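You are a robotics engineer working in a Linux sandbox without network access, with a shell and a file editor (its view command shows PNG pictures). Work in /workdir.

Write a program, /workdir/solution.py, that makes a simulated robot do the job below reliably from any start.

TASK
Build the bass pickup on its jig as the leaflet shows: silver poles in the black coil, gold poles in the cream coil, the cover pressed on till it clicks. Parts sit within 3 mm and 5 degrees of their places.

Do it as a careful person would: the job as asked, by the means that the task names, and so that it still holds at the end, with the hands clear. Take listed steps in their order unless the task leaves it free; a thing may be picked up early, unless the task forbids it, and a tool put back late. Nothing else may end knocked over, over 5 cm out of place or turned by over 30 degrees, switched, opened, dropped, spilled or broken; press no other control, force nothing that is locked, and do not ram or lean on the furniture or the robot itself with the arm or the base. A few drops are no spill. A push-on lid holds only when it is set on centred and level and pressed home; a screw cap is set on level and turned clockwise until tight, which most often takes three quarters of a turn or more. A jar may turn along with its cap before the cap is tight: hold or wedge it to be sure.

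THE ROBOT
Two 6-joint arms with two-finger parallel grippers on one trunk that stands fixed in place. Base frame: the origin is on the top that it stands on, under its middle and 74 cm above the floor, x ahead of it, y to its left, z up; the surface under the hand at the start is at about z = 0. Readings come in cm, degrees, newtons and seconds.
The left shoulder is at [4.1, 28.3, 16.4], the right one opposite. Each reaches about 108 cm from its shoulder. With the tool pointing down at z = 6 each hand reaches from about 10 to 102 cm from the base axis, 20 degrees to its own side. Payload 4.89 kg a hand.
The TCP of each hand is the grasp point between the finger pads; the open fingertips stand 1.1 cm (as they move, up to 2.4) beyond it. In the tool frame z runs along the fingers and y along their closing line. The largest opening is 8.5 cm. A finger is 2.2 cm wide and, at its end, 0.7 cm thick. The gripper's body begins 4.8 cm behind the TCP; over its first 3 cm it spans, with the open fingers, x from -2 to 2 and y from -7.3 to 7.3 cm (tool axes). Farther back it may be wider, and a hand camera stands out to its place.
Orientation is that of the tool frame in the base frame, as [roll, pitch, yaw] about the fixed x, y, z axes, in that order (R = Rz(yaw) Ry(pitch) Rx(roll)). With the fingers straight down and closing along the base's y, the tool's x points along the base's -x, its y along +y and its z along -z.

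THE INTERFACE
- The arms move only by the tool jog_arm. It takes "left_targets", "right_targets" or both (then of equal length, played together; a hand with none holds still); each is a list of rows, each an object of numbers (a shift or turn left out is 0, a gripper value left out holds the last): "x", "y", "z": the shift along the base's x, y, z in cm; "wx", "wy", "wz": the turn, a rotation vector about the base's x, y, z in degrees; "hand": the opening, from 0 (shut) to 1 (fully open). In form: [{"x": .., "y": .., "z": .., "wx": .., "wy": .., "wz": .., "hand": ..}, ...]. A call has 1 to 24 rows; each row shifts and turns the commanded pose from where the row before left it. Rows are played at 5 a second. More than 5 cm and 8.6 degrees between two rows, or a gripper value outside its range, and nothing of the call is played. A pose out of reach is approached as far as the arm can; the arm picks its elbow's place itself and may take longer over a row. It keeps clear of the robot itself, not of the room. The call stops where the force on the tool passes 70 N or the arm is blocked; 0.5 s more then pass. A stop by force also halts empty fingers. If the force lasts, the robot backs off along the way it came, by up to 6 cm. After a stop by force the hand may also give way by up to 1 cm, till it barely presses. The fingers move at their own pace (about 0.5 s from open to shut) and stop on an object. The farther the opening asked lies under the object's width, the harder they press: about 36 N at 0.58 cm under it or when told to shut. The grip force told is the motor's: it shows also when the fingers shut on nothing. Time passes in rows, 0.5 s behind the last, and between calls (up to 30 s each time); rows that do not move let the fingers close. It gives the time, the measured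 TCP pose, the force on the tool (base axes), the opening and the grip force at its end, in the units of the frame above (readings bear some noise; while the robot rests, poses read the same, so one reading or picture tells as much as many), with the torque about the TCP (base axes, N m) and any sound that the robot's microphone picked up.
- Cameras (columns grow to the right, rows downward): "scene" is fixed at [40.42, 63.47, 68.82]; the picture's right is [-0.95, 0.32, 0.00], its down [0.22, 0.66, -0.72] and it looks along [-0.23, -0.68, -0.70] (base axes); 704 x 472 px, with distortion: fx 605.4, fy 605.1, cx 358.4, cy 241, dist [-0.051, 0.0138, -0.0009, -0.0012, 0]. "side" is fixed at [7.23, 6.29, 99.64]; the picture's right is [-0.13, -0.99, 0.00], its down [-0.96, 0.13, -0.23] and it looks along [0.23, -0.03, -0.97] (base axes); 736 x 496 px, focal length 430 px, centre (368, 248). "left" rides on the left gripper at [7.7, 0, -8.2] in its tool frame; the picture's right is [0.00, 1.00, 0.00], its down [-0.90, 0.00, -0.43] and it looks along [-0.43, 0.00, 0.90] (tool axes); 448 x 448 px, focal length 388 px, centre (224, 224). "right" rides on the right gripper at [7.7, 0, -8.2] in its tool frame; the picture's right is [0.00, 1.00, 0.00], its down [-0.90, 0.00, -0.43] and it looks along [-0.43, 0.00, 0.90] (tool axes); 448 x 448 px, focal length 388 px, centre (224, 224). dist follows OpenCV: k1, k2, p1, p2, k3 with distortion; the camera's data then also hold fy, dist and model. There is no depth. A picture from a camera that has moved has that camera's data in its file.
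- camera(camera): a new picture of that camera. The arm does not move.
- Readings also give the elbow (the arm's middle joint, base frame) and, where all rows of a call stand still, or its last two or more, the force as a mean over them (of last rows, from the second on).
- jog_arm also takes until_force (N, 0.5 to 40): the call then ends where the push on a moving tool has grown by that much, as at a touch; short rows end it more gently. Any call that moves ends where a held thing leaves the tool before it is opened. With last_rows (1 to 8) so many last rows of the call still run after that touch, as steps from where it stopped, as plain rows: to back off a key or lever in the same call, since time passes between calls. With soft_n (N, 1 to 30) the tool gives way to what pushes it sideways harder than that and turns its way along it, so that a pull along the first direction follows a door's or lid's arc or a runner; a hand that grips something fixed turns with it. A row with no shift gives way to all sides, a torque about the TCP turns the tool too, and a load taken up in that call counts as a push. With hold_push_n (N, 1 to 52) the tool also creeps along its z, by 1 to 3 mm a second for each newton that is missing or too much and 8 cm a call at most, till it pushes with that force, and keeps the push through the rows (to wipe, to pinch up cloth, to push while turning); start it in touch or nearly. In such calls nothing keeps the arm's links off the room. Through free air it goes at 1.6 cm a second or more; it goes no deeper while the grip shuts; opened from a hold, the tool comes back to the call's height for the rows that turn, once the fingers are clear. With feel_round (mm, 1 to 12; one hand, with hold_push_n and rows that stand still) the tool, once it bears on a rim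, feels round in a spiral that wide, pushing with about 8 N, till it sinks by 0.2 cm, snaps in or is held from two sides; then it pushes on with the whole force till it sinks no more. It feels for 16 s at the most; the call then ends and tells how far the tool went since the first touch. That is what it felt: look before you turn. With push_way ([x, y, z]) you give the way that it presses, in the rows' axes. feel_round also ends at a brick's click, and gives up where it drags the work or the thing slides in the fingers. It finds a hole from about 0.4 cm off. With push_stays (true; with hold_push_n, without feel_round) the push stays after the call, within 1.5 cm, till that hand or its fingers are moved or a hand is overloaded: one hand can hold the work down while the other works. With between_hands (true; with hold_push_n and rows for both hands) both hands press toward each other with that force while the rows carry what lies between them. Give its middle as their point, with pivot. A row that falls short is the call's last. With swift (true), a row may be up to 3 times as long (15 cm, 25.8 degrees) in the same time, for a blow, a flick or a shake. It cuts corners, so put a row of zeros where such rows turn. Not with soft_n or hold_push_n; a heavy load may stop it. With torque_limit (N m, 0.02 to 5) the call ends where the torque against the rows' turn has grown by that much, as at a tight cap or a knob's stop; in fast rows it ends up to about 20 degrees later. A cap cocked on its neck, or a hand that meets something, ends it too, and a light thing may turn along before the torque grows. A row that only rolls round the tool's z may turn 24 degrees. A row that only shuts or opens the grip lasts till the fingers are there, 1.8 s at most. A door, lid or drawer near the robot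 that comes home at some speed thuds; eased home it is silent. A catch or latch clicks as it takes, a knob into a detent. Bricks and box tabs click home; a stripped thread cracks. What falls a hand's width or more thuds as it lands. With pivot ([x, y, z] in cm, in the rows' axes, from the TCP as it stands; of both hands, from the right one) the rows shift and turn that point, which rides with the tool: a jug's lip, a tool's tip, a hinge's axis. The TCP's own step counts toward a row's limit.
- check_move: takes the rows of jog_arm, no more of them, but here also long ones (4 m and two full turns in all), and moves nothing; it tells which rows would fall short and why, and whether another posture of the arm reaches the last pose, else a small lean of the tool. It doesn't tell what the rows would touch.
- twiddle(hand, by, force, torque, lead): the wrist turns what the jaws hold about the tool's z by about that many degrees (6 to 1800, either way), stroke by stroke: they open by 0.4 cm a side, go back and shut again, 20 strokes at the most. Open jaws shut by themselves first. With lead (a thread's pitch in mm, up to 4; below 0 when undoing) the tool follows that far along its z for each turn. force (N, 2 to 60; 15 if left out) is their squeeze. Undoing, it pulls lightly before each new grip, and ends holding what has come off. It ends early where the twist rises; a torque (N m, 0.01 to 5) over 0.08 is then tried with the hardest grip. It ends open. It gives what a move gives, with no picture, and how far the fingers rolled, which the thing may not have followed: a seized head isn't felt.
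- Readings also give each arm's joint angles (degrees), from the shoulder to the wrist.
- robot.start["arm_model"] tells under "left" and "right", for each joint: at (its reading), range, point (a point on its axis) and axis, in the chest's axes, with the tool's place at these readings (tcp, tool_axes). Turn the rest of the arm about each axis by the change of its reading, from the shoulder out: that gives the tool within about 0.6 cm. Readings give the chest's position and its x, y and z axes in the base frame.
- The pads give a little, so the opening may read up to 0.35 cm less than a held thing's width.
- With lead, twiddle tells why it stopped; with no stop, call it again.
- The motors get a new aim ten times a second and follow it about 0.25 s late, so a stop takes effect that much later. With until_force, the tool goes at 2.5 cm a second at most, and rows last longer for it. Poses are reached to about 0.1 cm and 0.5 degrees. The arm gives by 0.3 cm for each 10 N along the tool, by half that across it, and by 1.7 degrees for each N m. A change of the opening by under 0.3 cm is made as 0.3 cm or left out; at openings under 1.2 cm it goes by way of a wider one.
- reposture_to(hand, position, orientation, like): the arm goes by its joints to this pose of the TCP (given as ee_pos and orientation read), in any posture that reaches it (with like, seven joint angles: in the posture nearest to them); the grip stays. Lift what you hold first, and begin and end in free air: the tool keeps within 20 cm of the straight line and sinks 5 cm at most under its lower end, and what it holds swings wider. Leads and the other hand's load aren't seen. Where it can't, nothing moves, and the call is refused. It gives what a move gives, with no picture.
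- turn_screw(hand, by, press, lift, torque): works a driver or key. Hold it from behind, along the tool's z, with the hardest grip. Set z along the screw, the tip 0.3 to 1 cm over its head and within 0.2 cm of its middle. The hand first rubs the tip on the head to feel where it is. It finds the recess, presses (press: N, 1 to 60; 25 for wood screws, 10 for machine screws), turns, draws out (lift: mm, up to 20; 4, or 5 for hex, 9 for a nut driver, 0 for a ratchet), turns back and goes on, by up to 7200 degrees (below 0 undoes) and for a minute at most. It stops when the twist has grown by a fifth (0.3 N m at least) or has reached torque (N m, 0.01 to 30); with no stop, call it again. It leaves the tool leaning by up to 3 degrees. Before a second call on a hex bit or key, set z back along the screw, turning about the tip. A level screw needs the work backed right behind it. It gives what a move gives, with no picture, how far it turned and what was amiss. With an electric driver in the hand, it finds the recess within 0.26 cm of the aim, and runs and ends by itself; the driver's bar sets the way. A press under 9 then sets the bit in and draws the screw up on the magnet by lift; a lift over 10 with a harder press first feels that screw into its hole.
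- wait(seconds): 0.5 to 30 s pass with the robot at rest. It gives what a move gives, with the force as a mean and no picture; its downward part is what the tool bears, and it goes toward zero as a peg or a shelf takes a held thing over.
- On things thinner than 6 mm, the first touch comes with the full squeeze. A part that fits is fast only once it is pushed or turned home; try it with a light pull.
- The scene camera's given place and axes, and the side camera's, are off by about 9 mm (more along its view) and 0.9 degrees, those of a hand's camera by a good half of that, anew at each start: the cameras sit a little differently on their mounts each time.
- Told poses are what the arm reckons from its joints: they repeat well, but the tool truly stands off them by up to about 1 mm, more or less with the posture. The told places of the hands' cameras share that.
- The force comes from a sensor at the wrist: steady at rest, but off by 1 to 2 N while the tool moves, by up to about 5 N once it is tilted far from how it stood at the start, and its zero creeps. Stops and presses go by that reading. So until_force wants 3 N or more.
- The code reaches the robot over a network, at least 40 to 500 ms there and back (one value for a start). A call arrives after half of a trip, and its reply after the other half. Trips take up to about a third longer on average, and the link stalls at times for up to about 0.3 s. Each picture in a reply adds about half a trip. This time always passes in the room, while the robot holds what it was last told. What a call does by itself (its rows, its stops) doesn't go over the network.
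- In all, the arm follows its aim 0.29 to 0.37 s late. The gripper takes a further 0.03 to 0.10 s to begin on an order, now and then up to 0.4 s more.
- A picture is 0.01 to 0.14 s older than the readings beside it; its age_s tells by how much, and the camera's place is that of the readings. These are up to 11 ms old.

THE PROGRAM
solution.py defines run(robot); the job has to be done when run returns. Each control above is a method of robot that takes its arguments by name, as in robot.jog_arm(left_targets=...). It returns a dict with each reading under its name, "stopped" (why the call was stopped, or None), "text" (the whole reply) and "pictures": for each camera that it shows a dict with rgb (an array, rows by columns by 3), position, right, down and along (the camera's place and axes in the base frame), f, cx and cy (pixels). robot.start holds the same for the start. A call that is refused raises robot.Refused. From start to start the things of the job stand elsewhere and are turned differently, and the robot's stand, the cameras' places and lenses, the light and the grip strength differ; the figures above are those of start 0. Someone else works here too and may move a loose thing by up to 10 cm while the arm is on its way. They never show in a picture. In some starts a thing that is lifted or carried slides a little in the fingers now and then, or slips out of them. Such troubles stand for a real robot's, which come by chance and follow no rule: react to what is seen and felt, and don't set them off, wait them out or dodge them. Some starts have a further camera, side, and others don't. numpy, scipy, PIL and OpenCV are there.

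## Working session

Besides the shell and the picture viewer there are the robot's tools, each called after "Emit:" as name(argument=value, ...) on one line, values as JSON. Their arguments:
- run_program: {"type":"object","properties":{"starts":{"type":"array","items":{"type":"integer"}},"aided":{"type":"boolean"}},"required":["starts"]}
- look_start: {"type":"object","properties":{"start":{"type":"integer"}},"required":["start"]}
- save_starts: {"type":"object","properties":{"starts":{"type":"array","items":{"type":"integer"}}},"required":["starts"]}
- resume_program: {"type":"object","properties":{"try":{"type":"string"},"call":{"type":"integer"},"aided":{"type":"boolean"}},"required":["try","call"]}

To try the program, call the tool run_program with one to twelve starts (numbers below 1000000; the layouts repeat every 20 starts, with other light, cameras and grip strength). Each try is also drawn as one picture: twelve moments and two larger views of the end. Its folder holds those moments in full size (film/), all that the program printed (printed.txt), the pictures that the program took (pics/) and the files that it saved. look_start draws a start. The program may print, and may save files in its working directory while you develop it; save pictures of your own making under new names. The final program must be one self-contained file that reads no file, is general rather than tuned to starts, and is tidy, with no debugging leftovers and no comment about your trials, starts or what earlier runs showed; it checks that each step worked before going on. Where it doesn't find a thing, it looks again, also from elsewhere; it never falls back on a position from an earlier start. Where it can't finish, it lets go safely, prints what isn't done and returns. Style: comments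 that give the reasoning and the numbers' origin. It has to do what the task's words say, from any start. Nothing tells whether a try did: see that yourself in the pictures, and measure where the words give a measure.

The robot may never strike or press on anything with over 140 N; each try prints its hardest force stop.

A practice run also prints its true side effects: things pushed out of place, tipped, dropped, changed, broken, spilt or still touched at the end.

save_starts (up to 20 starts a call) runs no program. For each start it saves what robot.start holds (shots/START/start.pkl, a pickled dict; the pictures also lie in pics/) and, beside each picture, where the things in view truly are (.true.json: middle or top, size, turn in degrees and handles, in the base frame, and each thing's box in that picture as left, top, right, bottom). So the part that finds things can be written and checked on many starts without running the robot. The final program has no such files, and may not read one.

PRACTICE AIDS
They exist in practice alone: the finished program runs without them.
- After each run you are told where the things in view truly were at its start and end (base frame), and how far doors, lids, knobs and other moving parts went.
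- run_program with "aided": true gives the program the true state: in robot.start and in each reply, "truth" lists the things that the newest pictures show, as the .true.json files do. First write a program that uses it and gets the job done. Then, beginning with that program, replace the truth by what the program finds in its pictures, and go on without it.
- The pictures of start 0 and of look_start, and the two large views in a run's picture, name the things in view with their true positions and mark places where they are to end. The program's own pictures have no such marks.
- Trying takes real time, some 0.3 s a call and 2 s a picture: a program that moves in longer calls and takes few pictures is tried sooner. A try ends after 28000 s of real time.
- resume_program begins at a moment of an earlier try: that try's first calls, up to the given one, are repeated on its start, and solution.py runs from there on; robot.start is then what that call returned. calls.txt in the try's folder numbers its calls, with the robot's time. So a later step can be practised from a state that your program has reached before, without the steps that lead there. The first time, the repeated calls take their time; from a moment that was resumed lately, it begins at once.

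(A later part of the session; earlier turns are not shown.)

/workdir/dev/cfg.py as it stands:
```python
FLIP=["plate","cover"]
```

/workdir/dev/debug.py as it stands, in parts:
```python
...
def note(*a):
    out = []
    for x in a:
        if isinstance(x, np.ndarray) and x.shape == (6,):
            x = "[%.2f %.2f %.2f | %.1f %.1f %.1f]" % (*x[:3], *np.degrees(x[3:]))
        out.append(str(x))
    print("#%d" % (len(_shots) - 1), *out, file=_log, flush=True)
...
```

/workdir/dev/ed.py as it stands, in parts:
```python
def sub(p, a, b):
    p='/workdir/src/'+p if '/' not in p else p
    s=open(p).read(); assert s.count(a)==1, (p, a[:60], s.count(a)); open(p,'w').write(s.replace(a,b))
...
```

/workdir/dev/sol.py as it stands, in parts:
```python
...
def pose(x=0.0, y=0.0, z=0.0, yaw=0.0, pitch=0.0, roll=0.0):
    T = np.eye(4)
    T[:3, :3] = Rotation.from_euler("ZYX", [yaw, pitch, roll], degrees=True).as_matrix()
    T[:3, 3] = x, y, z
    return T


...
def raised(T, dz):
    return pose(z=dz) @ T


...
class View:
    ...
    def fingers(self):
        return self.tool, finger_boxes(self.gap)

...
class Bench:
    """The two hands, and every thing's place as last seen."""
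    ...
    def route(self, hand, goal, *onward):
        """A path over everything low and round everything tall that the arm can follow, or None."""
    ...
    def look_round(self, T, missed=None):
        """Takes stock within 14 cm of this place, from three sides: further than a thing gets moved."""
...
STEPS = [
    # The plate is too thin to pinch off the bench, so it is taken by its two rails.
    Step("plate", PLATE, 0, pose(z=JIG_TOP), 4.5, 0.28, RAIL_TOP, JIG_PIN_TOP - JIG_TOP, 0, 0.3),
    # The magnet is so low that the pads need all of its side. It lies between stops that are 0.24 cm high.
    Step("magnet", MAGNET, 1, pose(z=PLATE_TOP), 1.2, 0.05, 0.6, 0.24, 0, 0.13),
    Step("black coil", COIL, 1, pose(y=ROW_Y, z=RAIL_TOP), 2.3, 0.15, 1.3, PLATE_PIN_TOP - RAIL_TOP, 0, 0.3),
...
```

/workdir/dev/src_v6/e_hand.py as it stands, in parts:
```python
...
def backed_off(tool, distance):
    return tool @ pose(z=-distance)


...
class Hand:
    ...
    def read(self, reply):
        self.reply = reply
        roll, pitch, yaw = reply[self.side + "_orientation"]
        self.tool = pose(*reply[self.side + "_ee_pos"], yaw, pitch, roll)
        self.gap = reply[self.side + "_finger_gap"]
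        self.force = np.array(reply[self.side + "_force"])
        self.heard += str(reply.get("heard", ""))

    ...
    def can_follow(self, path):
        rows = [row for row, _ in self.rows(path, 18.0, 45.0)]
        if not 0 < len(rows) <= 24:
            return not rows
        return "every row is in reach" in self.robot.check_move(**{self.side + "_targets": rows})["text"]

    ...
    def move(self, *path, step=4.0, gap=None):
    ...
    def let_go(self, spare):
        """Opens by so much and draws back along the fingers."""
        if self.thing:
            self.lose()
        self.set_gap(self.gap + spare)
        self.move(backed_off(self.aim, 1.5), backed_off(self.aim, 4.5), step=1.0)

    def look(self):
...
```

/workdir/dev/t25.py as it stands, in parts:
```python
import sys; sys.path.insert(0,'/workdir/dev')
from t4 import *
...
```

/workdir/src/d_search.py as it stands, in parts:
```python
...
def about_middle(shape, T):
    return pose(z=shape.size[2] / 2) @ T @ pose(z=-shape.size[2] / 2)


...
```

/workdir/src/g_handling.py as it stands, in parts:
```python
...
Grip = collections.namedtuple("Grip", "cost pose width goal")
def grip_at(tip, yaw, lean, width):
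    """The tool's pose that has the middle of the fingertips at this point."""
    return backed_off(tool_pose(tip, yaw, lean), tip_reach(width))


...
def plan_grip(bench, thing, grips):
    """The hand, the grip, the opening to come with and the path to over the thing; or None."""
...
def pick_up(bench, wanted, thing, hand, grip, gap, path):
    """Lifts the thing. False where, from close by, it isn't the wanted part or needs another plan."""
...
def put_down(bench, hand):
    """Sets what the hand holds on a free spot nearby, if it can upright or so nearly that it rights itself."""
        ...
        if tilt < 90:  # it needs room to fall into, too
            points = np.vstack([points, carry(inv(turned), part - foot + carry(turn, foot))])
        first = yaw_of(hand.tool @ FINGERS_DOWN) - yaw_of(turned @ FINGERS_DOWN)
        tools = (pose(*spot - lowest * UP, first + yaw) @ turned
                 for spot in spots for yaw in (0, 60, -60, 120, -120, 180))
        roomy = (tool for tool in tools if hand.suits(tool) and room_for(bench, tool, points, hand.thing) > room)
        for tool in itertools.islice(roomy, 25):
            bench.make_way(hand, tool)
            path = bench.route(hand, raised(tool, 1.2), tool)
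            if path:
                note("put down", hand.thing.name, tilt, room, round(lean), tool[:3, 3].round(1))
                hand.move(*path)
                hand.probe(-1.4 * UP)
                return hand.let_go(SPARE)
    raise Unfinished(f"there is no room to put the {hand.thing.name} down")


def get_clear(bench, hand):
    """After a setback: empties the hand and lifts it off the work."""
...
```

```bash
cd /workdir; tail -8 runs/026_start1/notes.txt | cut -c1-200; tail -16 runs/026_start1/moves.txt | cut -c1-420; echo; tail -8 runs/026_start11/notes.txt | cut -c1-200; tail -12 runs/026_start11/moves.txt | cut -c1-220; echo; grep "plan\|put down\|askew\|gap\|FLIP" runs/026_start5/notes.txt | grep -v "pole\|gap 0.9" | cut -c1-150; grep "plan\|put down\|askew\|gap\|FLIP" runs/026_start8/notes.txt | cut -c1-150
```

```text
#18 mount right 0.96 [0.18 0.44 1.36 | -0.1 -1.0 0.2] [29.77 -2.03 0.10 | -0.1 -0.0 89.9]
#19 askew plate 0.98 [20.5 25.6  0.1] 0
#19 stock [('plate', [20.5, 25.6, 0.1], 0, 0.98), ('cover', [13.2, -7.2, 0.0], 0, 0.98), ('rack', [28.3, -19.5, 0.0], 0, 1.0), ('cream coil', [43.9, -9.7, 0.0], 0, 0.97), ('black coil', [44.8, 22.0, 0
#19 plan right plate [20.5 25.6  0.1] tilt 0 cost 0.40 lean 45 0.5 bench 4.5
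#20 close plate plate 0.98 [-0.02 0.05 -0.09 | 0.2 0.0 0.1] [1.14 0.91 0.32]
#21 close plate plate 0.93 [0.00 0.01 0.01 | 0.4 0.4 0.1] [1.29 1.05 0.4 ]
#21 gap 4.48 4.5
#21 put down plate 68 2.0 135 [29.9 18.5  9. ]
#21 t137.8 r 6 {} at [20.58 21.7   8.6 ] yaw -88 tw -144/153 off [ 0.01  0.01 -0.  ] [-0.1 -0.   0.1] gap 4.48 F [ 0.8 -1.4 -0.3] None []
CHECK right 6 [26.9 21.5  9. ] yaw -88 tilt 67 tw -156 right hand would fall short: row 4, 5, 6 (row 4: the arm would meet the other arm; short by 1.2 cm and 22.0 degrees; no clear posture reaches the last pose from here; it does with the tool turned by [30.0, 1.0, 0.0] degrees about the base axes)
CHECK right 7 [26.9 21.5  9. ] yaw -88 tilt 67 tw -156 right hand would fall short: row 5, 6, 7 (row 5: the arm would meet the other arm; short by 1.1 cm and 22.0 degrees; no clear posture reaches the last pose from here; it does with the tool turned by [30.0, 1.0, 0.0] degrees about the base axes)
CHECK right 11 [26.9 21.5  9. ] yaw -88 tilt 67 tw -156 right hand would fall short: row 9, 10, 11 (row 9: the arm would meet the other arm; short by 4.4 cm and 0.0 degrees; no clear posture reaches the last pose from here; it does with the tool turned by [30.0, 1.0, 0.0] degrees about the base axes)
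CHECK right 6 [26.9 18.5  9. ] yaw -88 tilt 67 tw -155 right hand would fall short: row 4, 5, 6 (row 4: the arm would meet the other arm; short by 0.2 cm and 4.0 degrees; no clear posture reaches the last pose from here; it does with the tool turned by [15.0, 1.0, 0.0] degrees about the base axes)
CHECK right 7 [26.9 18.5  9. ] yaw -88 tilt 67 tw -155 right hand would fall short: row 5, 6, 7 (row 5: the arm would meet the other arm; short by 0.2 cm and 4.0 degrees; no clear posture reaches the last pose from here; it does with the tool turned by [15.0, 1.0, 0.0] degrees about the base axes)
CHECK right 11 [26.9 18.5  9. ] yaw -88 tilt 67 tw -155 right hand would fall short: row 9, 10, 11 (row 9: the arm would meet the other arm; short by 1.4 cm and 0.0 degrees; no clear posture reaches the last pose from here; it does with the tool turned by [15.0, 1.0, 0.0] degrees about the base axes)
CHECK right 6 [29.9 21.5  9. ] yaw -88 tilt 67 tw -154 right hand would fall short: row 4, 5, 6 (row 4: joint 3 at its end (1 is at the shoulder); short by 1.0 cm and 11.0 degrees; no clear posture reaches the last pose from here; it does with the tool turned by [30.0, 1.0, 0.0] degrees about the base axes)
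CHECK right 7 [29.9 21.5  9. ] yaw -88 tilt 67 tw -154 right hand would fall short: row 5, 6, 7 (row 5: joint 3 at its end (1 is at the shoulder); short by 0.9 cm and 11.0 degrees; no clear posture reaches the last pose from here; it does with the tool turned by [30.0, 1.0, 0.0] degrees about the base axes)
CHECK right 11 [29.9 21.5  9. ] yaw -88 tilt 67 tw -154 right hand would fall short: row 9, 10, 11 (row 9: joint 3 at its end (1 is at the shoulder); short by 3.6 cm and 0.0 degrees; no clear posture reaches the last pose from here; it does with the tool turned by [30.0, 1.0, 0.0] degrees about the base axes)
#21 t146.2 r 21 {} at [29.67 18.48 10.24] yaw -88 tw -153/168 off [-0.24  0.01  0.02] [2.6 0.1 0.1] gap 4.48 F [-0.7 -3.5  0.5] None []
#21 t148.6 r 8 {'until_force': 5} at [29.67 18.48  8.85] yaw -88 tw -153/168 off [-0.24  0.01  0.03] [2.6 0.1 0.1] gap 4.48 F [-0.3 -3.   0.5] None []
#21 t149.7 r 1 {} at [29.67 18.48  8.85] yaw -88 tw -153/168 off [-0.24  0.01  0.03] [2.6 0.1 0.1] gap 5.74 F [-0.7 -2.9  1.4] None []
#21 t151.0 r 6 {} at [29.59 19.66  9.4 ] yaw -88 tw -154/168 off [-0.18 -2.95 -1.18] [2.7 0.1 0.1] gap 5.74 F [-0.7 -3.   1.1] it fell short ['right hand out of reach, approached as far as the arm can: row 3 (row 3: joint 3 at its end (1 is at the shoulder); short by 1.0 cm and 0.0 degrees)']
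#21 t152.2 r 1 {} at [29.59 19.65  9.4 ] yaw -88 tw -154/168 off [ 0.   -0.01  0.  ] [-0. -0. -0.] gap 6.19 F [-0.8 -3.2  1. ] None []
#21 t153.1 r 6 {} at [29.59 19.65  9.4 ] yaw -88 tw -154/168 off [ 0.15 -4.06 -1.95] [-0.1 -0.   0. ] gap 6.19 F [-0.5 -3.3  0.8] it fell short ['right hand out of reach, approached as far as the arm can: row 1 (row 1: joint 3 at its end (1 is at the shoulder); short by 0.8 cm and 0.0 degrees)']

#21 put down plate 68 2.0 135 [39.6  6.5  9. ]
#21 FLIPPED plate
#24 askew plate 1.0 [39.7  7.2  1.6] 179
#24 stock [('plate', [39.7, 7.2, 1.6], 179, 1.0), ('magnet', [32.1, 13.5, 1.0], 0, 0.98), ('silver pole', [43.0, -2.4, 0.0], 0, 0.79), ('silver pole', [41.4, -5.4, 0.0], 0, 0.85), ('silver pole', [38.
#24 plan right cover [15.7 -7.7  0. ] tilt 0 cost -0.63 lean 45 1.2 bench 5.38
#25 close cover cover 0.99 [0.05 -0.01 0.00 | 0.0 -0.0 0.1] [1.43 0.34 0.37]
#26 close cover cover 0.97 [-0.02 -0.00 0.00 | -0.0 -0.0 -0.1] [1.37 0.58 0.61]
#26 gap 5.37 5.38
#21 t198.2 l 36 {} at [38.78  2.79 19.53] yaw 80 tw 109/110 off [ 0.01 -0.04 -0.04] [0.2 0.1 0.1] gap 8.53 F [ 0.8 -0.3 -0.9] None []
#22 t203.0 l 14 {} at [37.9   4.31 19.59] yaw -20 tw 13/13 off [ 0.02 -0.05  0.02] [-0.1 -0.2  0.2] gap 8.53 F [ 0.4 -0.2  0. ] None []
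#23 t208.0 l 14 {} at [39.35  4.98 19.54] yaw -110 tw -72/-72 off [-0.01 -0.07 -0.03] [ 0.  -0.  -0.2] gap 8.53 F [ 0.1 -1.  -0.1] None []
#24 t222.8 l 19 {} at [47.98 43.01 34.  ] yaw 20 tw -0/-0 off [-0.01 -0.01 -0.  ] [-0.1 -0.1 -0.2] gap 8.53 F [ 0.  -0.9 -0.2] None []
#24 t227.3 r 15 {} at [ 23.15 -10.56   6.83] yaw -21 tw -40/30 off [-0.01 -0.01 -0.04] [ 0.   0.1 -0.1] gap 6.61 F [-1.3 -3.2  1.2] None []
#25 t230.0 r 2 {} at [20.8  -9.65  4.44] yaw -21 tw -42/32 off [-0.   -0.01  0.05] [ 0.   0.1 -0.2] gap 6.61 F [-0.2 -2.8  0.8] None []
#25 t233.8 r 14 {'until_force': 5} at [19.16 -9.04  2.62] yaw -21 tw -44/34 off [ 0.01 -0.03 -0.  ] [ 0.   0.1 -0.2] gap 6.61 F [-0.2 -3.1  1. ] None []
#26 t236.5 r 1 {} at [19.16 -9.05  2.64] yaw -21 tw -44/34 off [ 0.01 -0.04  0.02] [-0.   0.  -0.2] gap 5.37 F [-0.1 -2.8  1.3] None []
#26 SLIP [19.18 -9.06  7.66] 0.0 stopped in row 5 (right hand): the held thing left the tool; the commanded pose is now the measured one None
#26 t239.7 r 1 {} at [19.19 -9.07  7.64] yaw -21 tw -44/34 off [ 0.01 -0.01 -0.02] [-0.   0.1 -0. ] gap 0.61 F [-0.3 -2.9  0.2] None []
#26 t241.9 r 6 {} at [ 22.15 -10.22  10.82] yaw -21 tw -40/31 off [ 0.   -0.02 -0.03] [-0.   0.1 -0. ] gap 0.61 F [-0.8 -2.4  0.4] None []
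#26 t246.1 r 13 {} at [ 47.99 -43.06  34.  ] yaw -20 tw -0/0 off [ 0.   -0.04  0.  ] [-0.   0.2 -0.3] gap 0.61 F [-0.1 -0.8  0.5] None []

#19 askew plate 0.96 [35.2 20.1  0.1] 0
#19 plan left plate [35.2 20.1  0.1] tilt 0 cost -0.70 lean 45 1.2 bench 4.5
#21 gap 4.49 4.5
#21 put down plate 68 2.0 135 [36.1 26.5  8.9]
#21 FLIPPED plate
#24 askew plate 1.0 [34.8 25.2  1.7] 179
#24 plan right cover [ 38.3 -23.2   0. ] tilt 0 cost -0.66 lean 45 1.2 bench 5.38
#26 gap 5.36 5.38
#26 put down cover 68 1.0 135 [ 34.1 -19.6   7.9]
#26 FLIPPED cover
#29 askew cover 0.99 [ 35.  -20.8   2.1] 178
#29 plan left plate [34.8 25.2  1.7] tilt 179 cost -0.71 lean 45 1.2 bench 5.5
#30 gap 5.47 5.5
#30 put down plate 68 2.0 135 [37.4 26.1  9. ]
#33 askew plate 0.98 [37.9 27.2  0. ] 0
#33 plan left plate [37.9 27.2  0. ] tilt 0 cost -0.72 lean 0 1.2 seat 4.5
#35 gap 4.49 4.5
#41 plan left magnet [28.6 19.7  1. ] tilt 0 cost -0.15 lean 0 1.2 seat 1.2
#43 gap 1.21 1.2
#46 plan right black coil [ 8.3 20.3  0. ] tilt 0 cost -0.43 lean 0 1.2 seat 2.3
#48 gap 2.28 2.3
#51 plan left cream coil [36.3  3.   0. ] tilt 0 cost -0.60 lean 0 1.2 seat 2.3
#53 gap 2.28 2.3
#88 plan right cover [ 35.  -20.8   2.1] tilt 178 cost -0.65 lean 43 1.2 bench 5.38
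#89 gap 5.36 5.38
#89 put down cover 68 2.0 135 [ 33.8 -16.2   8.1]
#92 plan right cover [ 34.1 -15.3   0. ] tilt 0 cost -0.66 lean 0 1.2 seat 5.38
#94 gap 5.36 5.38
#19 askew plate 0.96 [43.3 24.1  0.1] 1
#19 plan left plate [43.3 24.1  0.1] tilt 1 cost -0.19 lean 45 1.2 bench 4.5
#21 gap 4.48 4.5
#21 put down plate 68 2.0 135 [ 15.7 -18.    8.9]
#21 FLIPPED plate
#24 askew plate 0.98 [ 15.3 -14.2   0.1] 0
#24 plan right cover [ 25.8 -33.4   0. ] tilt 0 cost -0.80 lean 45 1.2 bench 5.38
```

```bash
cd /workdir && cat > /tmp/e.py <<'E'
import sys; sys.path.insert(0,'/workdir/dev')
from ed import sub
sub('g_handling.py','path = bench.route(hand, raised(tool, 1.2), tool)','path = bench.route(hand, raised(tool, 1.2), tool, backed_off(tool, 6))')
sub('e_hand.py','''        """Opens by so much and draws back along the fingers."""''','''        """Opens by so much and draws back along the fingers; where the arm can't, straight up."""''')
sub('e_hand.py','''        self.move(backed_off(self.aim, 1.5), backed_off(self.aim, 4.5), step=1.0)
''','''        back = [backed_off(self.aim, 1.5), backed_off(self.aim, 4.5)]
        self.move(*back if self.can_follow(back) else [raised(self.aim, 4.5)], step=1.0)
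''')
E
python3 /tmp/e.py
cat > dev/flip.py <<'E'

# turns these parts onto their backs before the job starts
_ready = Bench.get_ready
def _ready2(bench):
    _ready(bench)
    for name in FLIP:
        thing = [t for t in bench.loose if t.name == name][0]
        step = [s for s in STEPS if s.name == name][0]
        grips = [Grip(0, pose(yaw=yaw) @ grip_at([-2.3 * np.sign(lean), 0, (0.28 if name == "plate" else 0.4) + 0.78], 0, lean, step.width), step.width, "bench") for yaw in (0, 180) for lean in (45, -45)]
        try:
            plan = plan_grip(bench, thing, grips)
            if not plan or not pick_up(bench, name, thing, *plan):
                print("no flip", name); continue
            hand = plan[0]
            hand.held = hand.held @ about_middle(thing.shape, pose(roll=180))
            put_down(bench, hand)
            note("FLIPPED", name)
        except Setback as e:
            print("harness:", e)
        for hand in bench.hands: get_clear(bench, hand)
        bench.look_round(thing.pose, step)
Bench.get_ready = _ready2
E
echo 'FLIP=["plate","cover"]; DROPS={"magnet":0.9}; MOST_DROPS=2; SEED=1; NEAREST=0; FETCH=()' > dev/cfg.py
python3 - <<'E'
s=open('/workdir/dev/drops.py').read()
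s=s.replace("or [0]\n","or [0]\n        if self.thing.name == 'magnet': far = far[-3:]\n")
open('/workdir/dev/drops2.py','w').write(s)
E
bash dev/build.sh dev/debug.py dev/cfg.py dev/flip.py dev/drops2.py
```

```text
(no output)
```

Emit:
run_program(starts=[1,11,7,10,15,16])

```text
start 1: the program ran to its end; ended at 1455 s after 956 calls; force stops 0; side effects: none; picture: runs/027_start1/film.png
truly, at the start (base frame, cm): base plate middle [20.4, 25.6, 0.8], turned -88.0 degrees; bar magnet middle [19.6, 15.2, 1.3], turned -126.0 degrees; black coil middle [44.7, 22.0, 0.7], turned -110.0 degrees; silver pole piece middle [19.7, 9.1, 1.1], turned -145.0 degrees; silver pole piece middle [29.9, 10.6, 1.1], turned 167.0 degrees; silver pole piece middle [21.7, -5.9, 1.1], turned 32.0 degrees; silver pole piece middle [37.1, -1.0, 1.1], turned -46.0 degrees; cream coil middle [43.9, -9.7, 0.7], turned -146.0 degrees; gold pole piece middle [36.1, -8.4, 1.1], turned 45.0 degrees; gold pole piece middle [20.7, -25.2, 1.1], turned -122.0 degrees; gold pole piece middle [42.1, -3.1, 1.1], turned -5.0 degrees; gold pole piece middle [39.3, 9.3, 1.1], turned -104.0 degrees; bass cover middle [13.2, -7.2, 1.1], turned -33.0 degrees; leaflet middle [61.1, 0.5, 13.3], turned -90.0 degrees; switch tip middle [39.3, 36.5, 1.6], turned -90.0 degrees; knurled nut middle [35.3, 36.5, 1.8], turned -90.0 degrees
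truly, at the end (base frame, cm): base plate middle [29.8, -2.0, 3.2], turned -90.0 degrees; bar magnet middle [29.8, -2.0, 2.9], turned -90.0 degrees; black coil middle [28.6, -2.0, 3.9], turned 90.0 degrees; silver pole piece middle [28.6, -2.9, 3.7], turned 168.0 degrees; silver pole piece middle [28.6, 0.9, 3.7], turned 105.0 degrees; silver pole piece middle [28.6, -1.0, 3.7], turned 14.0 degrees; cream coil middle [31.0, -2.0, 3.9], turned -90.0 degrees; gold pole piece middle [31.0, -1.0, 3.7], turned 118.0 degrees; gold pole piece middle [31.0, -3.0, 3.7], turned -43.0 degrees; gold pole piece middle [31.0, -4.9, 3.7], turned 51.0 degrees; gold pole piece middle [31.0, 0.8, 3.7], turned -165.0 degrees; bass cover middle [29.8, -2.0, 3.7], turned -89.0 degrees; control knob middle [47.8, 45.3, 1.0], turned -90.0 degrees; switch tip middle [39.3, 36.5, 1.6], turned -90.0 degrees; knurled nut middle [35.3, 36.5, 1.8], turned -90.0 degrees; knurled nut middle [31.3, 36.5, 1.8], turned -90.0 degrees
Setback: the magnet was dropped on purpose.
Setback: the magnet isn't where it was.
Setback: the magnet was dropped on purpose.
The pickup is built and its cover has clicked.
pictures 170 cpu 225

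start 11: the program ran to its end; ended at 700 s after 371 calls; force stops 0; side effects: none; picture: runs/027_start11/film.png
truly, at the start (base frame, cm): base plate middle [28.9, 21.4, 0.8], turned -44.0 degrees; bar magnet middle [32.1, 13.5, 1.3], turned -90.0 degrees; black coil middle [43.1, 25.4, 0.7], turned -56.0 degrees; silver pole piece middle [18.8, -17.1, 1.1], turned 87.0 degrees; silver pole piece middle [38.6, -1.5, 1.1], turned -64.0 degrees; silver pole piece middle [41.3, -5.3, 1.1], turned -12.0 degrees; silver pole piece middle [42.9, -2.4, 1.1], turned 17.0 degrees; cream coil middle [42.0, -13.1, 0.7], turned 171.0 degrees; gold pole piece middle [10.0, 8.4, 1.1], turned -168.0 degrees; gold pole piece middle [42.9, -19.5, 1.1], turned -2.0 degrees; gold pole piece middle [27.9, -31.0, 1.1], turned 84.0 degrees; gold pole piece middle [22.2, -21.4, 1.1], turned 82.0 degrees; bass cover middle [15.7, -7.7, 1.1], turned 159.0 degrees; leaflet middle [61.4, -9.3, 13.3], turned -95.0 degrees; magnet rest middle [32.1, 13.5, 0.5], turned -90.0 degrees; switch tip middle [39.3, 36.5, 1.6], turned -90.0 degrees
truly, at the end (base frame, cm): base plate middle [29.8, -2.0, 3.2], turned 90.0 degrees; bar magnet middle [29.4, 8.7, 0.3], turned -165.0 degrees; black coil middle [43.1, 25.4, 0.7], turned -56.0 degrees; silver pole piece middle [18.8, -17.1, 1.1], turned 87.0 degrees; silver pole piece middle [38.6, -1.5, 1.1], turned -64.0 degrees; silver pole piece middle [41.3, -5.3, 1.1], turned -12.0 degrees; silver pole piece middle [42.9, -2.4, 1.1], turned 17.0 degrees; cream coil middle [42.0, -13.1, 0.7], turned 171.0 degrees; gold pole piece middle [10.0, 8.4, 1.1], turned -168.0 degrees; gold pole piece middle [42.9, -19.5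, 1.1], turned -2.0 degrees; gold pole piece middle [27.9, -31.0, 1.1], turned 84.0 degrees; gold pole piece middle [22.2, -21.4, 1.1], turned 82.0 degrees; bass cover middle [39.5, -26.3, 1.1], turned 99.0 degrees; control knob middle [47.8, 45.3, 1.0], turned -90.0 degrees; pickup cover middle [39.3, 45.3, 0.9], turned -86.0 degrees; switch tip middle [39.3, 36.5, 1.6], turned -90.0 degrees
Setback: the magnet was dropped on purpose.
Setback: the magnet isn't where it was.
Stopped: no magnet was found that can be taken. Not done: magnet, black coil, cream coil, silver pole, gold pole, cover.
pictures 73 cpu 130

start 7: the program ran to its end; ended at 1051 s after 601 calls; force stops 0; side effects: none; picture: runs/027_start7/film.png
truly, at the start (base frame, cm): base plate middle [10.2, 7.2, 0.8], turned -91.0 degrees; bar magnet middle [24.6, 26.7, 1.3], turned -74.0 degrees; black coil middle [35.7, 23.3, 0.7], turned 87.0 degrees; silver pole piece middle [18.2, -26.2, 1.1], turned 30.0 degrees; silver pole piece middle [8.8, -8.2, 1.1], turned 12.0 degrees; silver pole piece middle [3.6, -16.5, 1.1], turned -166.0 degrees; silver pole piece middle [24.6, 18.2, 1.1], turned -35.0 degrees; cream coil middle [32.5, 7.0, 0.7], turned -114.0 degrees; gold pole piece middle [28.9, 17.2, 1.1], turned -158.0 degrees; gold pole piece middle [33.3, 14.5, 1.1], turned -33.0 degrees; gold pole piece middle [8.2, 15.9, 1.1], turned 150.0 degrees; gold pole piece middle [23.5, -23.1, 1.1], turned -13.0 degrees; bass cover middle [31.3, -10.3, 1.1], turned 70.0 degrees; leaflet middle [52.5, 11.0, 13.3], turned -89.0 degrees; pole rack middle [18.3, -9.5, 0.7], turned -90.0 degrees
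truly, at the end (base frame, cm): base plate middle [19.8, 8.0, 3.2], turned -90.0 degrees; bar magnet middle [19.8, 7.9, 2.9], turned 90.0 degrees; black coil middle [18.6, 8.0, 3.9], turned 90.0 degrees; silver pole piece middle [18.6, 10.8, 3.7], turned 111.0 degrees; silver pole piece middle [18.6, 7.1, 3.7], turned 2.0 degrees; silver pole piece middle [18.6, 5.1, 3.7], turned -136.0 degrees; silver pole piece middle [18.6, 8.9, 3.7], turned -98.0 degrees; cream coil middle [21.0, 8.0, 3.9], turned -90.0 degrees; gold pole piece middle [21.0, 9.0, 3.7], turned 141.0 degrees; gold pole piece middle [21.0, 5.1, 3.7], turned -99.0 degrees; gold pole piece middle [21.0, 10.9, 3.7], turned 99.0 degrees; gold pole piece middle [21.0, 7.1, 3.7], turned 65.0 degrees; bass cover middle [19.8, 8.0, 3.7], turned -90.0 degrees; control knob middle [37.8, 55.3, 1.0], turned -90.0 degrees; switch tip middle [29.3, 46.5, 1.6], turned -90.0 degrees; control knob middle [37.8, 60.9, 1.0], turned -90.0 degrees
no flip plate
Setback: the magnet was dropped on purpose.
Setback: the magnet slipped out.
Setback: the magnet slipped out.
Setback: the cover isn't where it was.
The pickup is built and its cover has clicked.
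pictures 113 cpu 93

start 10: the program ran to its end; ended at 1097 s after 617 calls; force stops 0; side effects: none; picture: runs/027_start10/film.png
truly, at the start (base frame, cm): base plate middle [16.0, 30.1, 1.9], turned 142.0 degrees; bar magnet middle [33.5, 25.3, 1.3], turned -109.0 degrees; black coil middle [22.0, 5.2, 0.7], turned -56.0 degrees; silver pole piece middle [19.2, -1.5, 1.1], turned -66.0 degrees; silver pole piece middle [28.8, 21.6, 1.1], turned -54.0 degrees; silver pole piece middle [39.7, 4.9, 1.1], turned 63.0 degrees; silver pole piece middle [17.0, -10.9, 1.1], turned -136.0 degrees; cream coil middle [43.7, 16.9, 0.7], turned -135.0 degrees; gold pole piece middle [13.4, 8.4, 1.1], turned 74.0 degrees; gold pole piece middle [23.7, -18.9, 1.1], turned -1.0 degrees; gold pole piece middle [13.2, 0.5, 1.1], turned -105.0 degrees; gold pole piece middle [42.3, 8.0, 1.1], turned -169.0 degrees; bass cover middle [43.3, -24.7, 1.1], turned 95.0 degrees; leaflet middle [61.0, 9.1, 13.3], turned -85.0 degrees; magnet rest middle [33.5, 25.3, 0.5], turned -109.0 degrees; leaflet middle [62.7, -75.0, 13.3], turned -90.0 degrees
truly, at the end (base frame, cm): base plate middle [29.8, 8.0, 3.2], turned -90.0 degrees; bar magnet middle [29.8, 8.0, 2.9], turned 90.0 degrees; black coil middle [28.6, 8.0, 3.9], turned -90.0 degrees; silver pole piece middle [28.6, 7.1, 3.7], turned -38.0 degrees; silver pole piece middle [28.6, 9.0, 3.7], turned -134.0 degrees; silver pole piece middle [28.6, 10.9, 3.7], turned 6.0 degrees; silver pole piece middle [28.6, 5.2, 3.7], turned -92.0 degrees; cream coil middle [31.0, 8.0, 3.9], turned 90.0 degrees; gold pole piece middle [31.0, 10.8, 3.7], turned 44.0 degrees; gold pole piece middle [31.0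, 9.0, 3.7], turned 58.0 degrees; gold pole piece middle [31.0, 5.2, 3.7], turned -61.0 degrees; gold pole piece middle [31.0, 7.1, 3.7], turned 134.0 degrees; bass cover middle [29.8, 8.0, 3.7], turned -90.0 degrees; switch tip middle [39.3, 46.5, 1.6], turned -90.0 degrees; knurled nut middle [35.3, 46.5, 1.8], turned -90.0 degrees; control knob middle [47.8, 55.3, 1.0], turned -90.0 degrees
Setback: the magnet was dropped on purpose.
Setback: the magnet was dropped on purpose.
Setback: the cream coil isn't where it was.
The pickup is built and its cover has clicked.
pictures 118 cpu 136

start 15: the program ran to its end; ended at 1236 s after 776 calls; force stops 0; side effects: none; picture: runs/027_start15/film.png
truly, at the start (base frame, cm): base plate middle [40.5, 8.5, 1.9], turned -50.0 degrees; bar magnet middle [34.5, 29.2, 1.3], turned -66.0 degrees; black coil middle [44.5, 28.5, 0.7], turned 76.0 degrees; silver pole piece middle [22.3, 5.6, 1.1], turned -177.0 degrees; silver pole piece middle [9.6, -2.2, 1.1], turned 61.0 degrees; silver pole piece middle [34.8, -22.6, 1.1], turned -170.0 degrees; silver pole piece middle [20.6, -0.5, 1.1], turned -39.0 degrees; cream coil middle [42.7, 8.6, 0.7], turned -100.0 degrees; gold pole piece middle [41.7, -1.0, 1.1], turned 117.0 degrees; gold pole piece middle [24.0, 13.3, 1.1], turned 14.0 degrees; gold pole piece middle [7.3, -7.0, 1.1], turned 116.0 degrees; gold pole piece middle [47.5, -9.0, 1.1], turned -60.0 degrees; bass cover middle [40.4, -17.6, 1.1], turned 91.0 degrees; leaflet middle [62.0, 8.4, 13.3], turned -92.0 degrees; pole rack middle [28.3, -9.5, 0.7], turned -90.0 degrees; control knob middle [47.8, 55.3, 1.0], turned -90.0 degrees
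truly, at the end (base frame, cm): base plate middle [29.8, 8.0, 3.2], turned 90.0 degrees; bar magnet middle [29.9, 8.0, 2.9], turned -90.0 degrees; black coil middle [28.6, 8.0, 3.9], turned -90.0 degrees; silver pole piece middle [28.7, 10.9, 3.7], turned 137.0 degrees; silver pole piece middle [28.7, 9.0, 3.7], turned -100.0 degrees; silver pole piece middle [28.7, 7.1, 3.7], turned -10.0 degrees; cream coil middle [31.1, 8.0, 3.9], turned -90.0 degrees; gold pole piece middle [31.0, 9.0, 3.7], turned -62.0 degrees; gold pole piece middle [31.1, 10.8, 3.7], turned 0.0 degrees; bass cover middle [29.8, 8.0, 3.7], turned 90.0 degrees; knurled nut middle [35.3, 46.5, 1.8], turned -90.0 degrees; control knob middle [47.8, 55.3, 1.0], turned -90.0 degrees; pickup cover middle [39.3, 55.3, 0.9], turned -86.0 degrees; knurled nut middle [31.3, 46.5, 1.8], turned -90.0 degrees; peg board middle [33.3, 46.5, 1.0], turned -90.0 degrees; control knob middle [47.8, 60.9, 1.0], turned -90.0 degrees
Setback: the plate slipped out.
Setback: the magnet was dropped on purpose.
Setback: the magnet was dropped on purpose.
Setback: the fingers missed the magnet.
Setback: the fingers missed the magnet.
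Setback: the cover isn't where it was.
The pickup is built and its cover has clicked.
pictures 143 cpu 209

start 16: the program ran to its end; ended at 1562 s after 924 calls; force stops 0; side effects: none; picture: runs/027_start16/film.png
truly, at the start (base frame, cm): base plate middle [37.3, 4.9, 1.8], turned 125.0 degrees; bar magnet middle [31.9, 29.4, 1.3], turned -98.0 degrees; black coil middle [41.5, 26.3, 0.7], turned -96.0 degrees; silver pole piece middle [36.8, 18.6, 1.1], turned -33.0 degrees; silver pole piece middle [16.3, -10.3, 1.1], turned 19.0 degrees; silver pole piece middle [20.7, 3.0, 1.1], turned -180.0 degrees; silver pole piece middle [13.2, 1.2, 1.1], turned 49.0 degrees; cream coil middle [42.2, -1.8, 0.7], turned -179.0 degrees; gold pole piece middle [42.3, -8.7, 1.1], turned 137.0 degrees; gold pole piece middle [32.2, 20.4, 1.1], turned -26.0 degrees; gold pole piece middle [15.7, 14.7, 1.1], turned -71.0 degrees; gold pole piece middle [21.0, -0.9, 1.1], turned 170.0 degrees; bass cover middle [39.7, -17.1, 1.1], turned -70.0 degrees; leaflet middle [59.5, 2.0, 13.3], turned -89.0 degrees; control knob middle [47.8, 55.3, 1.0], turned -90.0 degrees; switch tip middle [39.3, 46.5, 1.6], turned -90.0 degrees
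truly, at the end (base frame, cm): base plate middle [29.8, 8.0, 3.2], turned 90.0 degrees; bar magnet middle [29.8, 8.1, 2.9], turned 90.0 degrees; black coil middle [28.6, 8.0, 3.9], turned 90.0 degrees; silver pole piece middle [28.6, 9.0, 3.7], turned -108.0 degrees; silver pole piece middle [28.6, 7.1, 3.7], turned 67.0 degrees; silver pole piece middle [28.6, 10.9, 3.7], turned 135.0 degrees; silver pole piece middle [28.6, 5.2, 3.7], turned 97.0 degrees; cream coil middle [31.0, 8.1, 3.9], turned -90.0 degrees; gold pole piece middle [31.0, 5.2, 3.7], turned -164.0 degrees; gold pole piece middle [31.0, 7.1, 3.7], turned -102.0 degrees; gold pole piece middle [31.0, 10.9, 3.7], turned 106.0 degrees; gold pole piece middle [31.0, 9.0, 3.7], turned -140.0 degrees; bass cover middle [29.8, 8.0, 3.7], turned -89.0 degrees; switch tip middle [39.3, 46.5, 1.6], turned -90.0 degrees; knurled nut middle [35.3, 46.5, 1.8], turned -90.0 degrees; control knob middle [47.8, 55.3, 1.0], turned -90.0 degrees
Setback: the magnet was dropped on purpose.
Setback: the magnet was dropped on purpose.
Setback: the silver pole isn't where it was.
Setback: the silver pole isn't where it was.
Setback: the silver pole isn't where it was.
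Setback: the silver pole isn't where it was.
Setback: the gold pole isn't where it was.
The pickup is built and its cover has clicked.
pictures 179 cpu 382
```

```bash
cd /workdir; ls; wc -l src/*; cat runs/027_start11/notes.txt | cut -c1-220 | tail -80
```

```text
__pycache__
dev
pics
runs
shots
solution.py
src
start0
view
   73 src/a_head.py
  210 src/b_shapes.py
  177 src/c_vision.py
  336 src/d_search.py
  225 src/e_hand.py
  194 src/f_bench.py
  271 src/g_handling.py
  266 src/h_job.py
 1752 total
#8 mount left 0.95 [0.28 -0.21 0.66 | 0.1 -0.2 -0.0] [29.84 -2.02 0.08 | -0.0 -0.2 90.2]
#18 mount right 0.94 [-0.21 -0.70 -0.14 | 0.3 -0.3 -0.2] [29.80 -2.00 0.05 | -0.0 -0.0 90.0]
#19 askew plate 0.97 [28.9 21.4  0.1] 1
#19 stock [('plate', [28.9, 21.4, 0.1], 1, 0.97), ('cover', [15.7, -7.7, 0.0], 0, 0.99), ('rack', [28.3, -19.5, 0.0], 0, 1.0), ('cream coil', [42.0, -13.1, 0.0], 0, 0.87), ('black coil', [43.1, 25.4, 0.0], 0, 0.89), ('ma
#19 plan left plate [28.9 21.4  0.1] tilt 1 cost -0.70 lean 45 1.2 bench 4.5
#20 close plate plate 0.98 [-0.02 0.01 -0.02 | 0.2 0.1 -0.1] [1.48 1.27 0.64]
#21 close plate plate 0.98 [-0.01 -0.00 -0.02 | 0.2 0.4 0.0] [1.58 1.51 1.05]
#21 gap 4.47 4.5
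#21 put down plate 68 2.0 135 [39.6  6.4  9. ]
#21 FLIPPED plate
#24 askew plate 1.0 [39.5  6.7  1.6] 180
#24 stock [('plate', [39.5, 6.7, 1.6], 180, 1.0), ('magnet', [32.1, 13.5, 1.0], 0, 0.98), ('silver pole', [38.6, -1.6, 0.0], 0, 0.86), ('silver pole', [43.0, -2.4, 0.0], 0, 0.82), ('silver pole', [41.4, -5.4, 0.0], 0, 0.
#24 plan right cover [15.7 -7.7  0. ] tilt 0 cost -0.62 lean 45 1.2 bench 5.38
#25 close cover cover 0.99 [0.04 0.03 0.00 | 0.0 0.0 0.1] [1.28 0.3  0.33]
#26 close cover cover 0.95 [-0.01 -0.03 0.00 | 0.0 -0.0 -0.1] [1.32 0.54 0.58]
#26 gap 5.37 5.38
#26 put down cover 68 1.0 135 [ 39.3 -24.9   7.9]
#26 FLIPPED cover
#29 askew cover 0.89 [ 39.5 -26.3   2.1] 179
#29 stock [('cream coil', [42.0, -13.1, 0.0], 0, 0.84), ('gold pole', [42.9, -19.5, 0.0], 0, 0.8), ('gold pole', [27.8, -31.0, 0.0], 0, 0.82), ('gold pole', [38.0, -27.4, 0.0], 0, 0.66), ('cover', [39.5, -26.3, 2.1], 179
#29 ===== plate
#29 plan left plate [39.5  6.7  1.6] tilt 180 cost -0.61 lean 45 1.2 bench 5.5
#30 close plate plate 1.0 [0.02 0.01 -0.00 | -0.3 -0.4 0.0] [1.46 1.45 1.  ]
#30 gap 5.48 5.5
#30 put down plate 68 2.0 135 [39.6  6.5  9. ]
#33 askew plate 1.0 [39.8  7.8  0. ] 0
#33 stock [('plate', [39.8, 7.8, 0.0], 0, 1.0), ('magnet', [32.1, 13.5, 1.0], 0, 0.97), ('silver pole', [38.6, -1.5, 0.0], 0, 0.87), ('silver pole', [41.4, -5.4, 0.0], 0, 0.83), ('silver pole', [43.0, -2.4, 0.0], 0, 0.77
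#33 plan left plate [39.8  7.8  0. ] tilt 0 cost -0.60 lean 0 1.2 seat 4.5
#34 close plate plate 1.0 [-0.00 -0.01 0.01 | -0.3 0.3 -0.0] [1.57 1.5  0.88]
#35 close plate plate 0.95 [0.00 0.01 0.06 | 0.4 0.0 0.0] [1.49 1.28 0.65]
#35 gap 4.47 4.5
#36 held 0.88 [-0.03 0.03 0.00 | 1.2 0.0 0.1]
#36 jig 0.92 [-0.00 -0.02 0.04 | -0.0 -0.0 0.1]
#36 error [-0.08 0.03 1.59 | 0.7 -0.1 0.2]
#36 set -0.01 let go 0.0 [-0.7  1.   5.4]
#37 jig 0.94 [-0.00 0.01 0.01 | 0.0 -0.0 0.1]
#38 seated? plate plate 0.92 [0.   0.05 0.03] [-0.05 0.00 -0.01 | 0.3 0.0 0.0]
#41 stock [('magnet', [32.1, 13.4, 1.0], 0, 0.9), ('silver pole', [38.6, -1.6, 0.0], 0, 0.91), ('silver pole', [43.0, -2.4, 0.0], 0, 0.83)]
#41 ===== magnet
#41 plan left magnet [32.1 13.4  1. ] tilt 0 cost -0.13 lean 0 1.2 seat 1.2
#42 close magnet magnet 0.94 [-0.00 -0.03 -0.00 | -0.0 -0.0 0.1] [0.47 0.47 0.49]
#43 close magnet magnet 0.89 [-0.03 0.01 0.00 | -0.0 0.0 0.4] [0.39 0.39 0.41]
#43 gap 1.19 1.2
#43 DROP magnet [30.1  0.   9.5]
#43 SETBACK the magnet was dropped on purpose
#44 jig 0.95 [-0.06 -0.01 -0.01 | 0.0 -0.0 0.0]
#44 base 0.98 [0.01 0.00 0.00 | 0.0 0.0 -0.0]
#45 seated? magnet False 0.37 [0.17 0.06 0.49] [0.04 0.01 -0.29 | -10.0 1.6 -0.6]
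#48 stock [('magnet', [29.4, 8.6, 1.0], 0, 0.94), ('silver pole', [38.6, -1.5, 0.0], 0, 0.89), ('silver pole', [41.4, -5.4, 0.0], 0, 0.86)]
#48 plan left magnet [29.4  8.6  1. ] tilt 0 cost -0.10 lean 0 1.2 seat 1.2
#49 close magnet magnet 0.61 [-0.21 0.07 -0.00 | 0.0 -0.0 0.8] [0.39 0.39 0.4 ]
#49 SETBACK the magnet isn't where it was
#52 stock [('magnet', [29.4, 8.7, 0.0], 0, 1.0), ('silver pole', [38.6, -1.5, 0.0], 0, 0.88)]
#52 no plan magnet [29.4  8.7  0. ] [0, 0]
#52 no plan magnet [29.4  8.7  0. ] [0, 0]
#62 stock [('cream coil', [42.0, -13.1, 0.0], 0, 0.87), ('black coil', [43.1, 25.4, 0.0], 0, 0.89), ('magnet', [29.4, 8.7, 0.0], 0, 0.92), ('plate rest', [24.1, 13.5, 0.0], 0, 1.0), ('gold pole', [22.1, -21.5, 0.0], 0, 0
#72 stock [('cream coil', [42.0, -13.1, 0.0], 0, 0.89), ('black coil', [43.0, 25.4, 0.0], 0, 0.97), ('magnet', [29.4, 8.7, 0.0], 0, 1.0), ('plate rest', [24.1, 13.5, 0.0], 0, 1.0), ('gold pole', [42.9, -19.6, 0.0], 0, 0.
```

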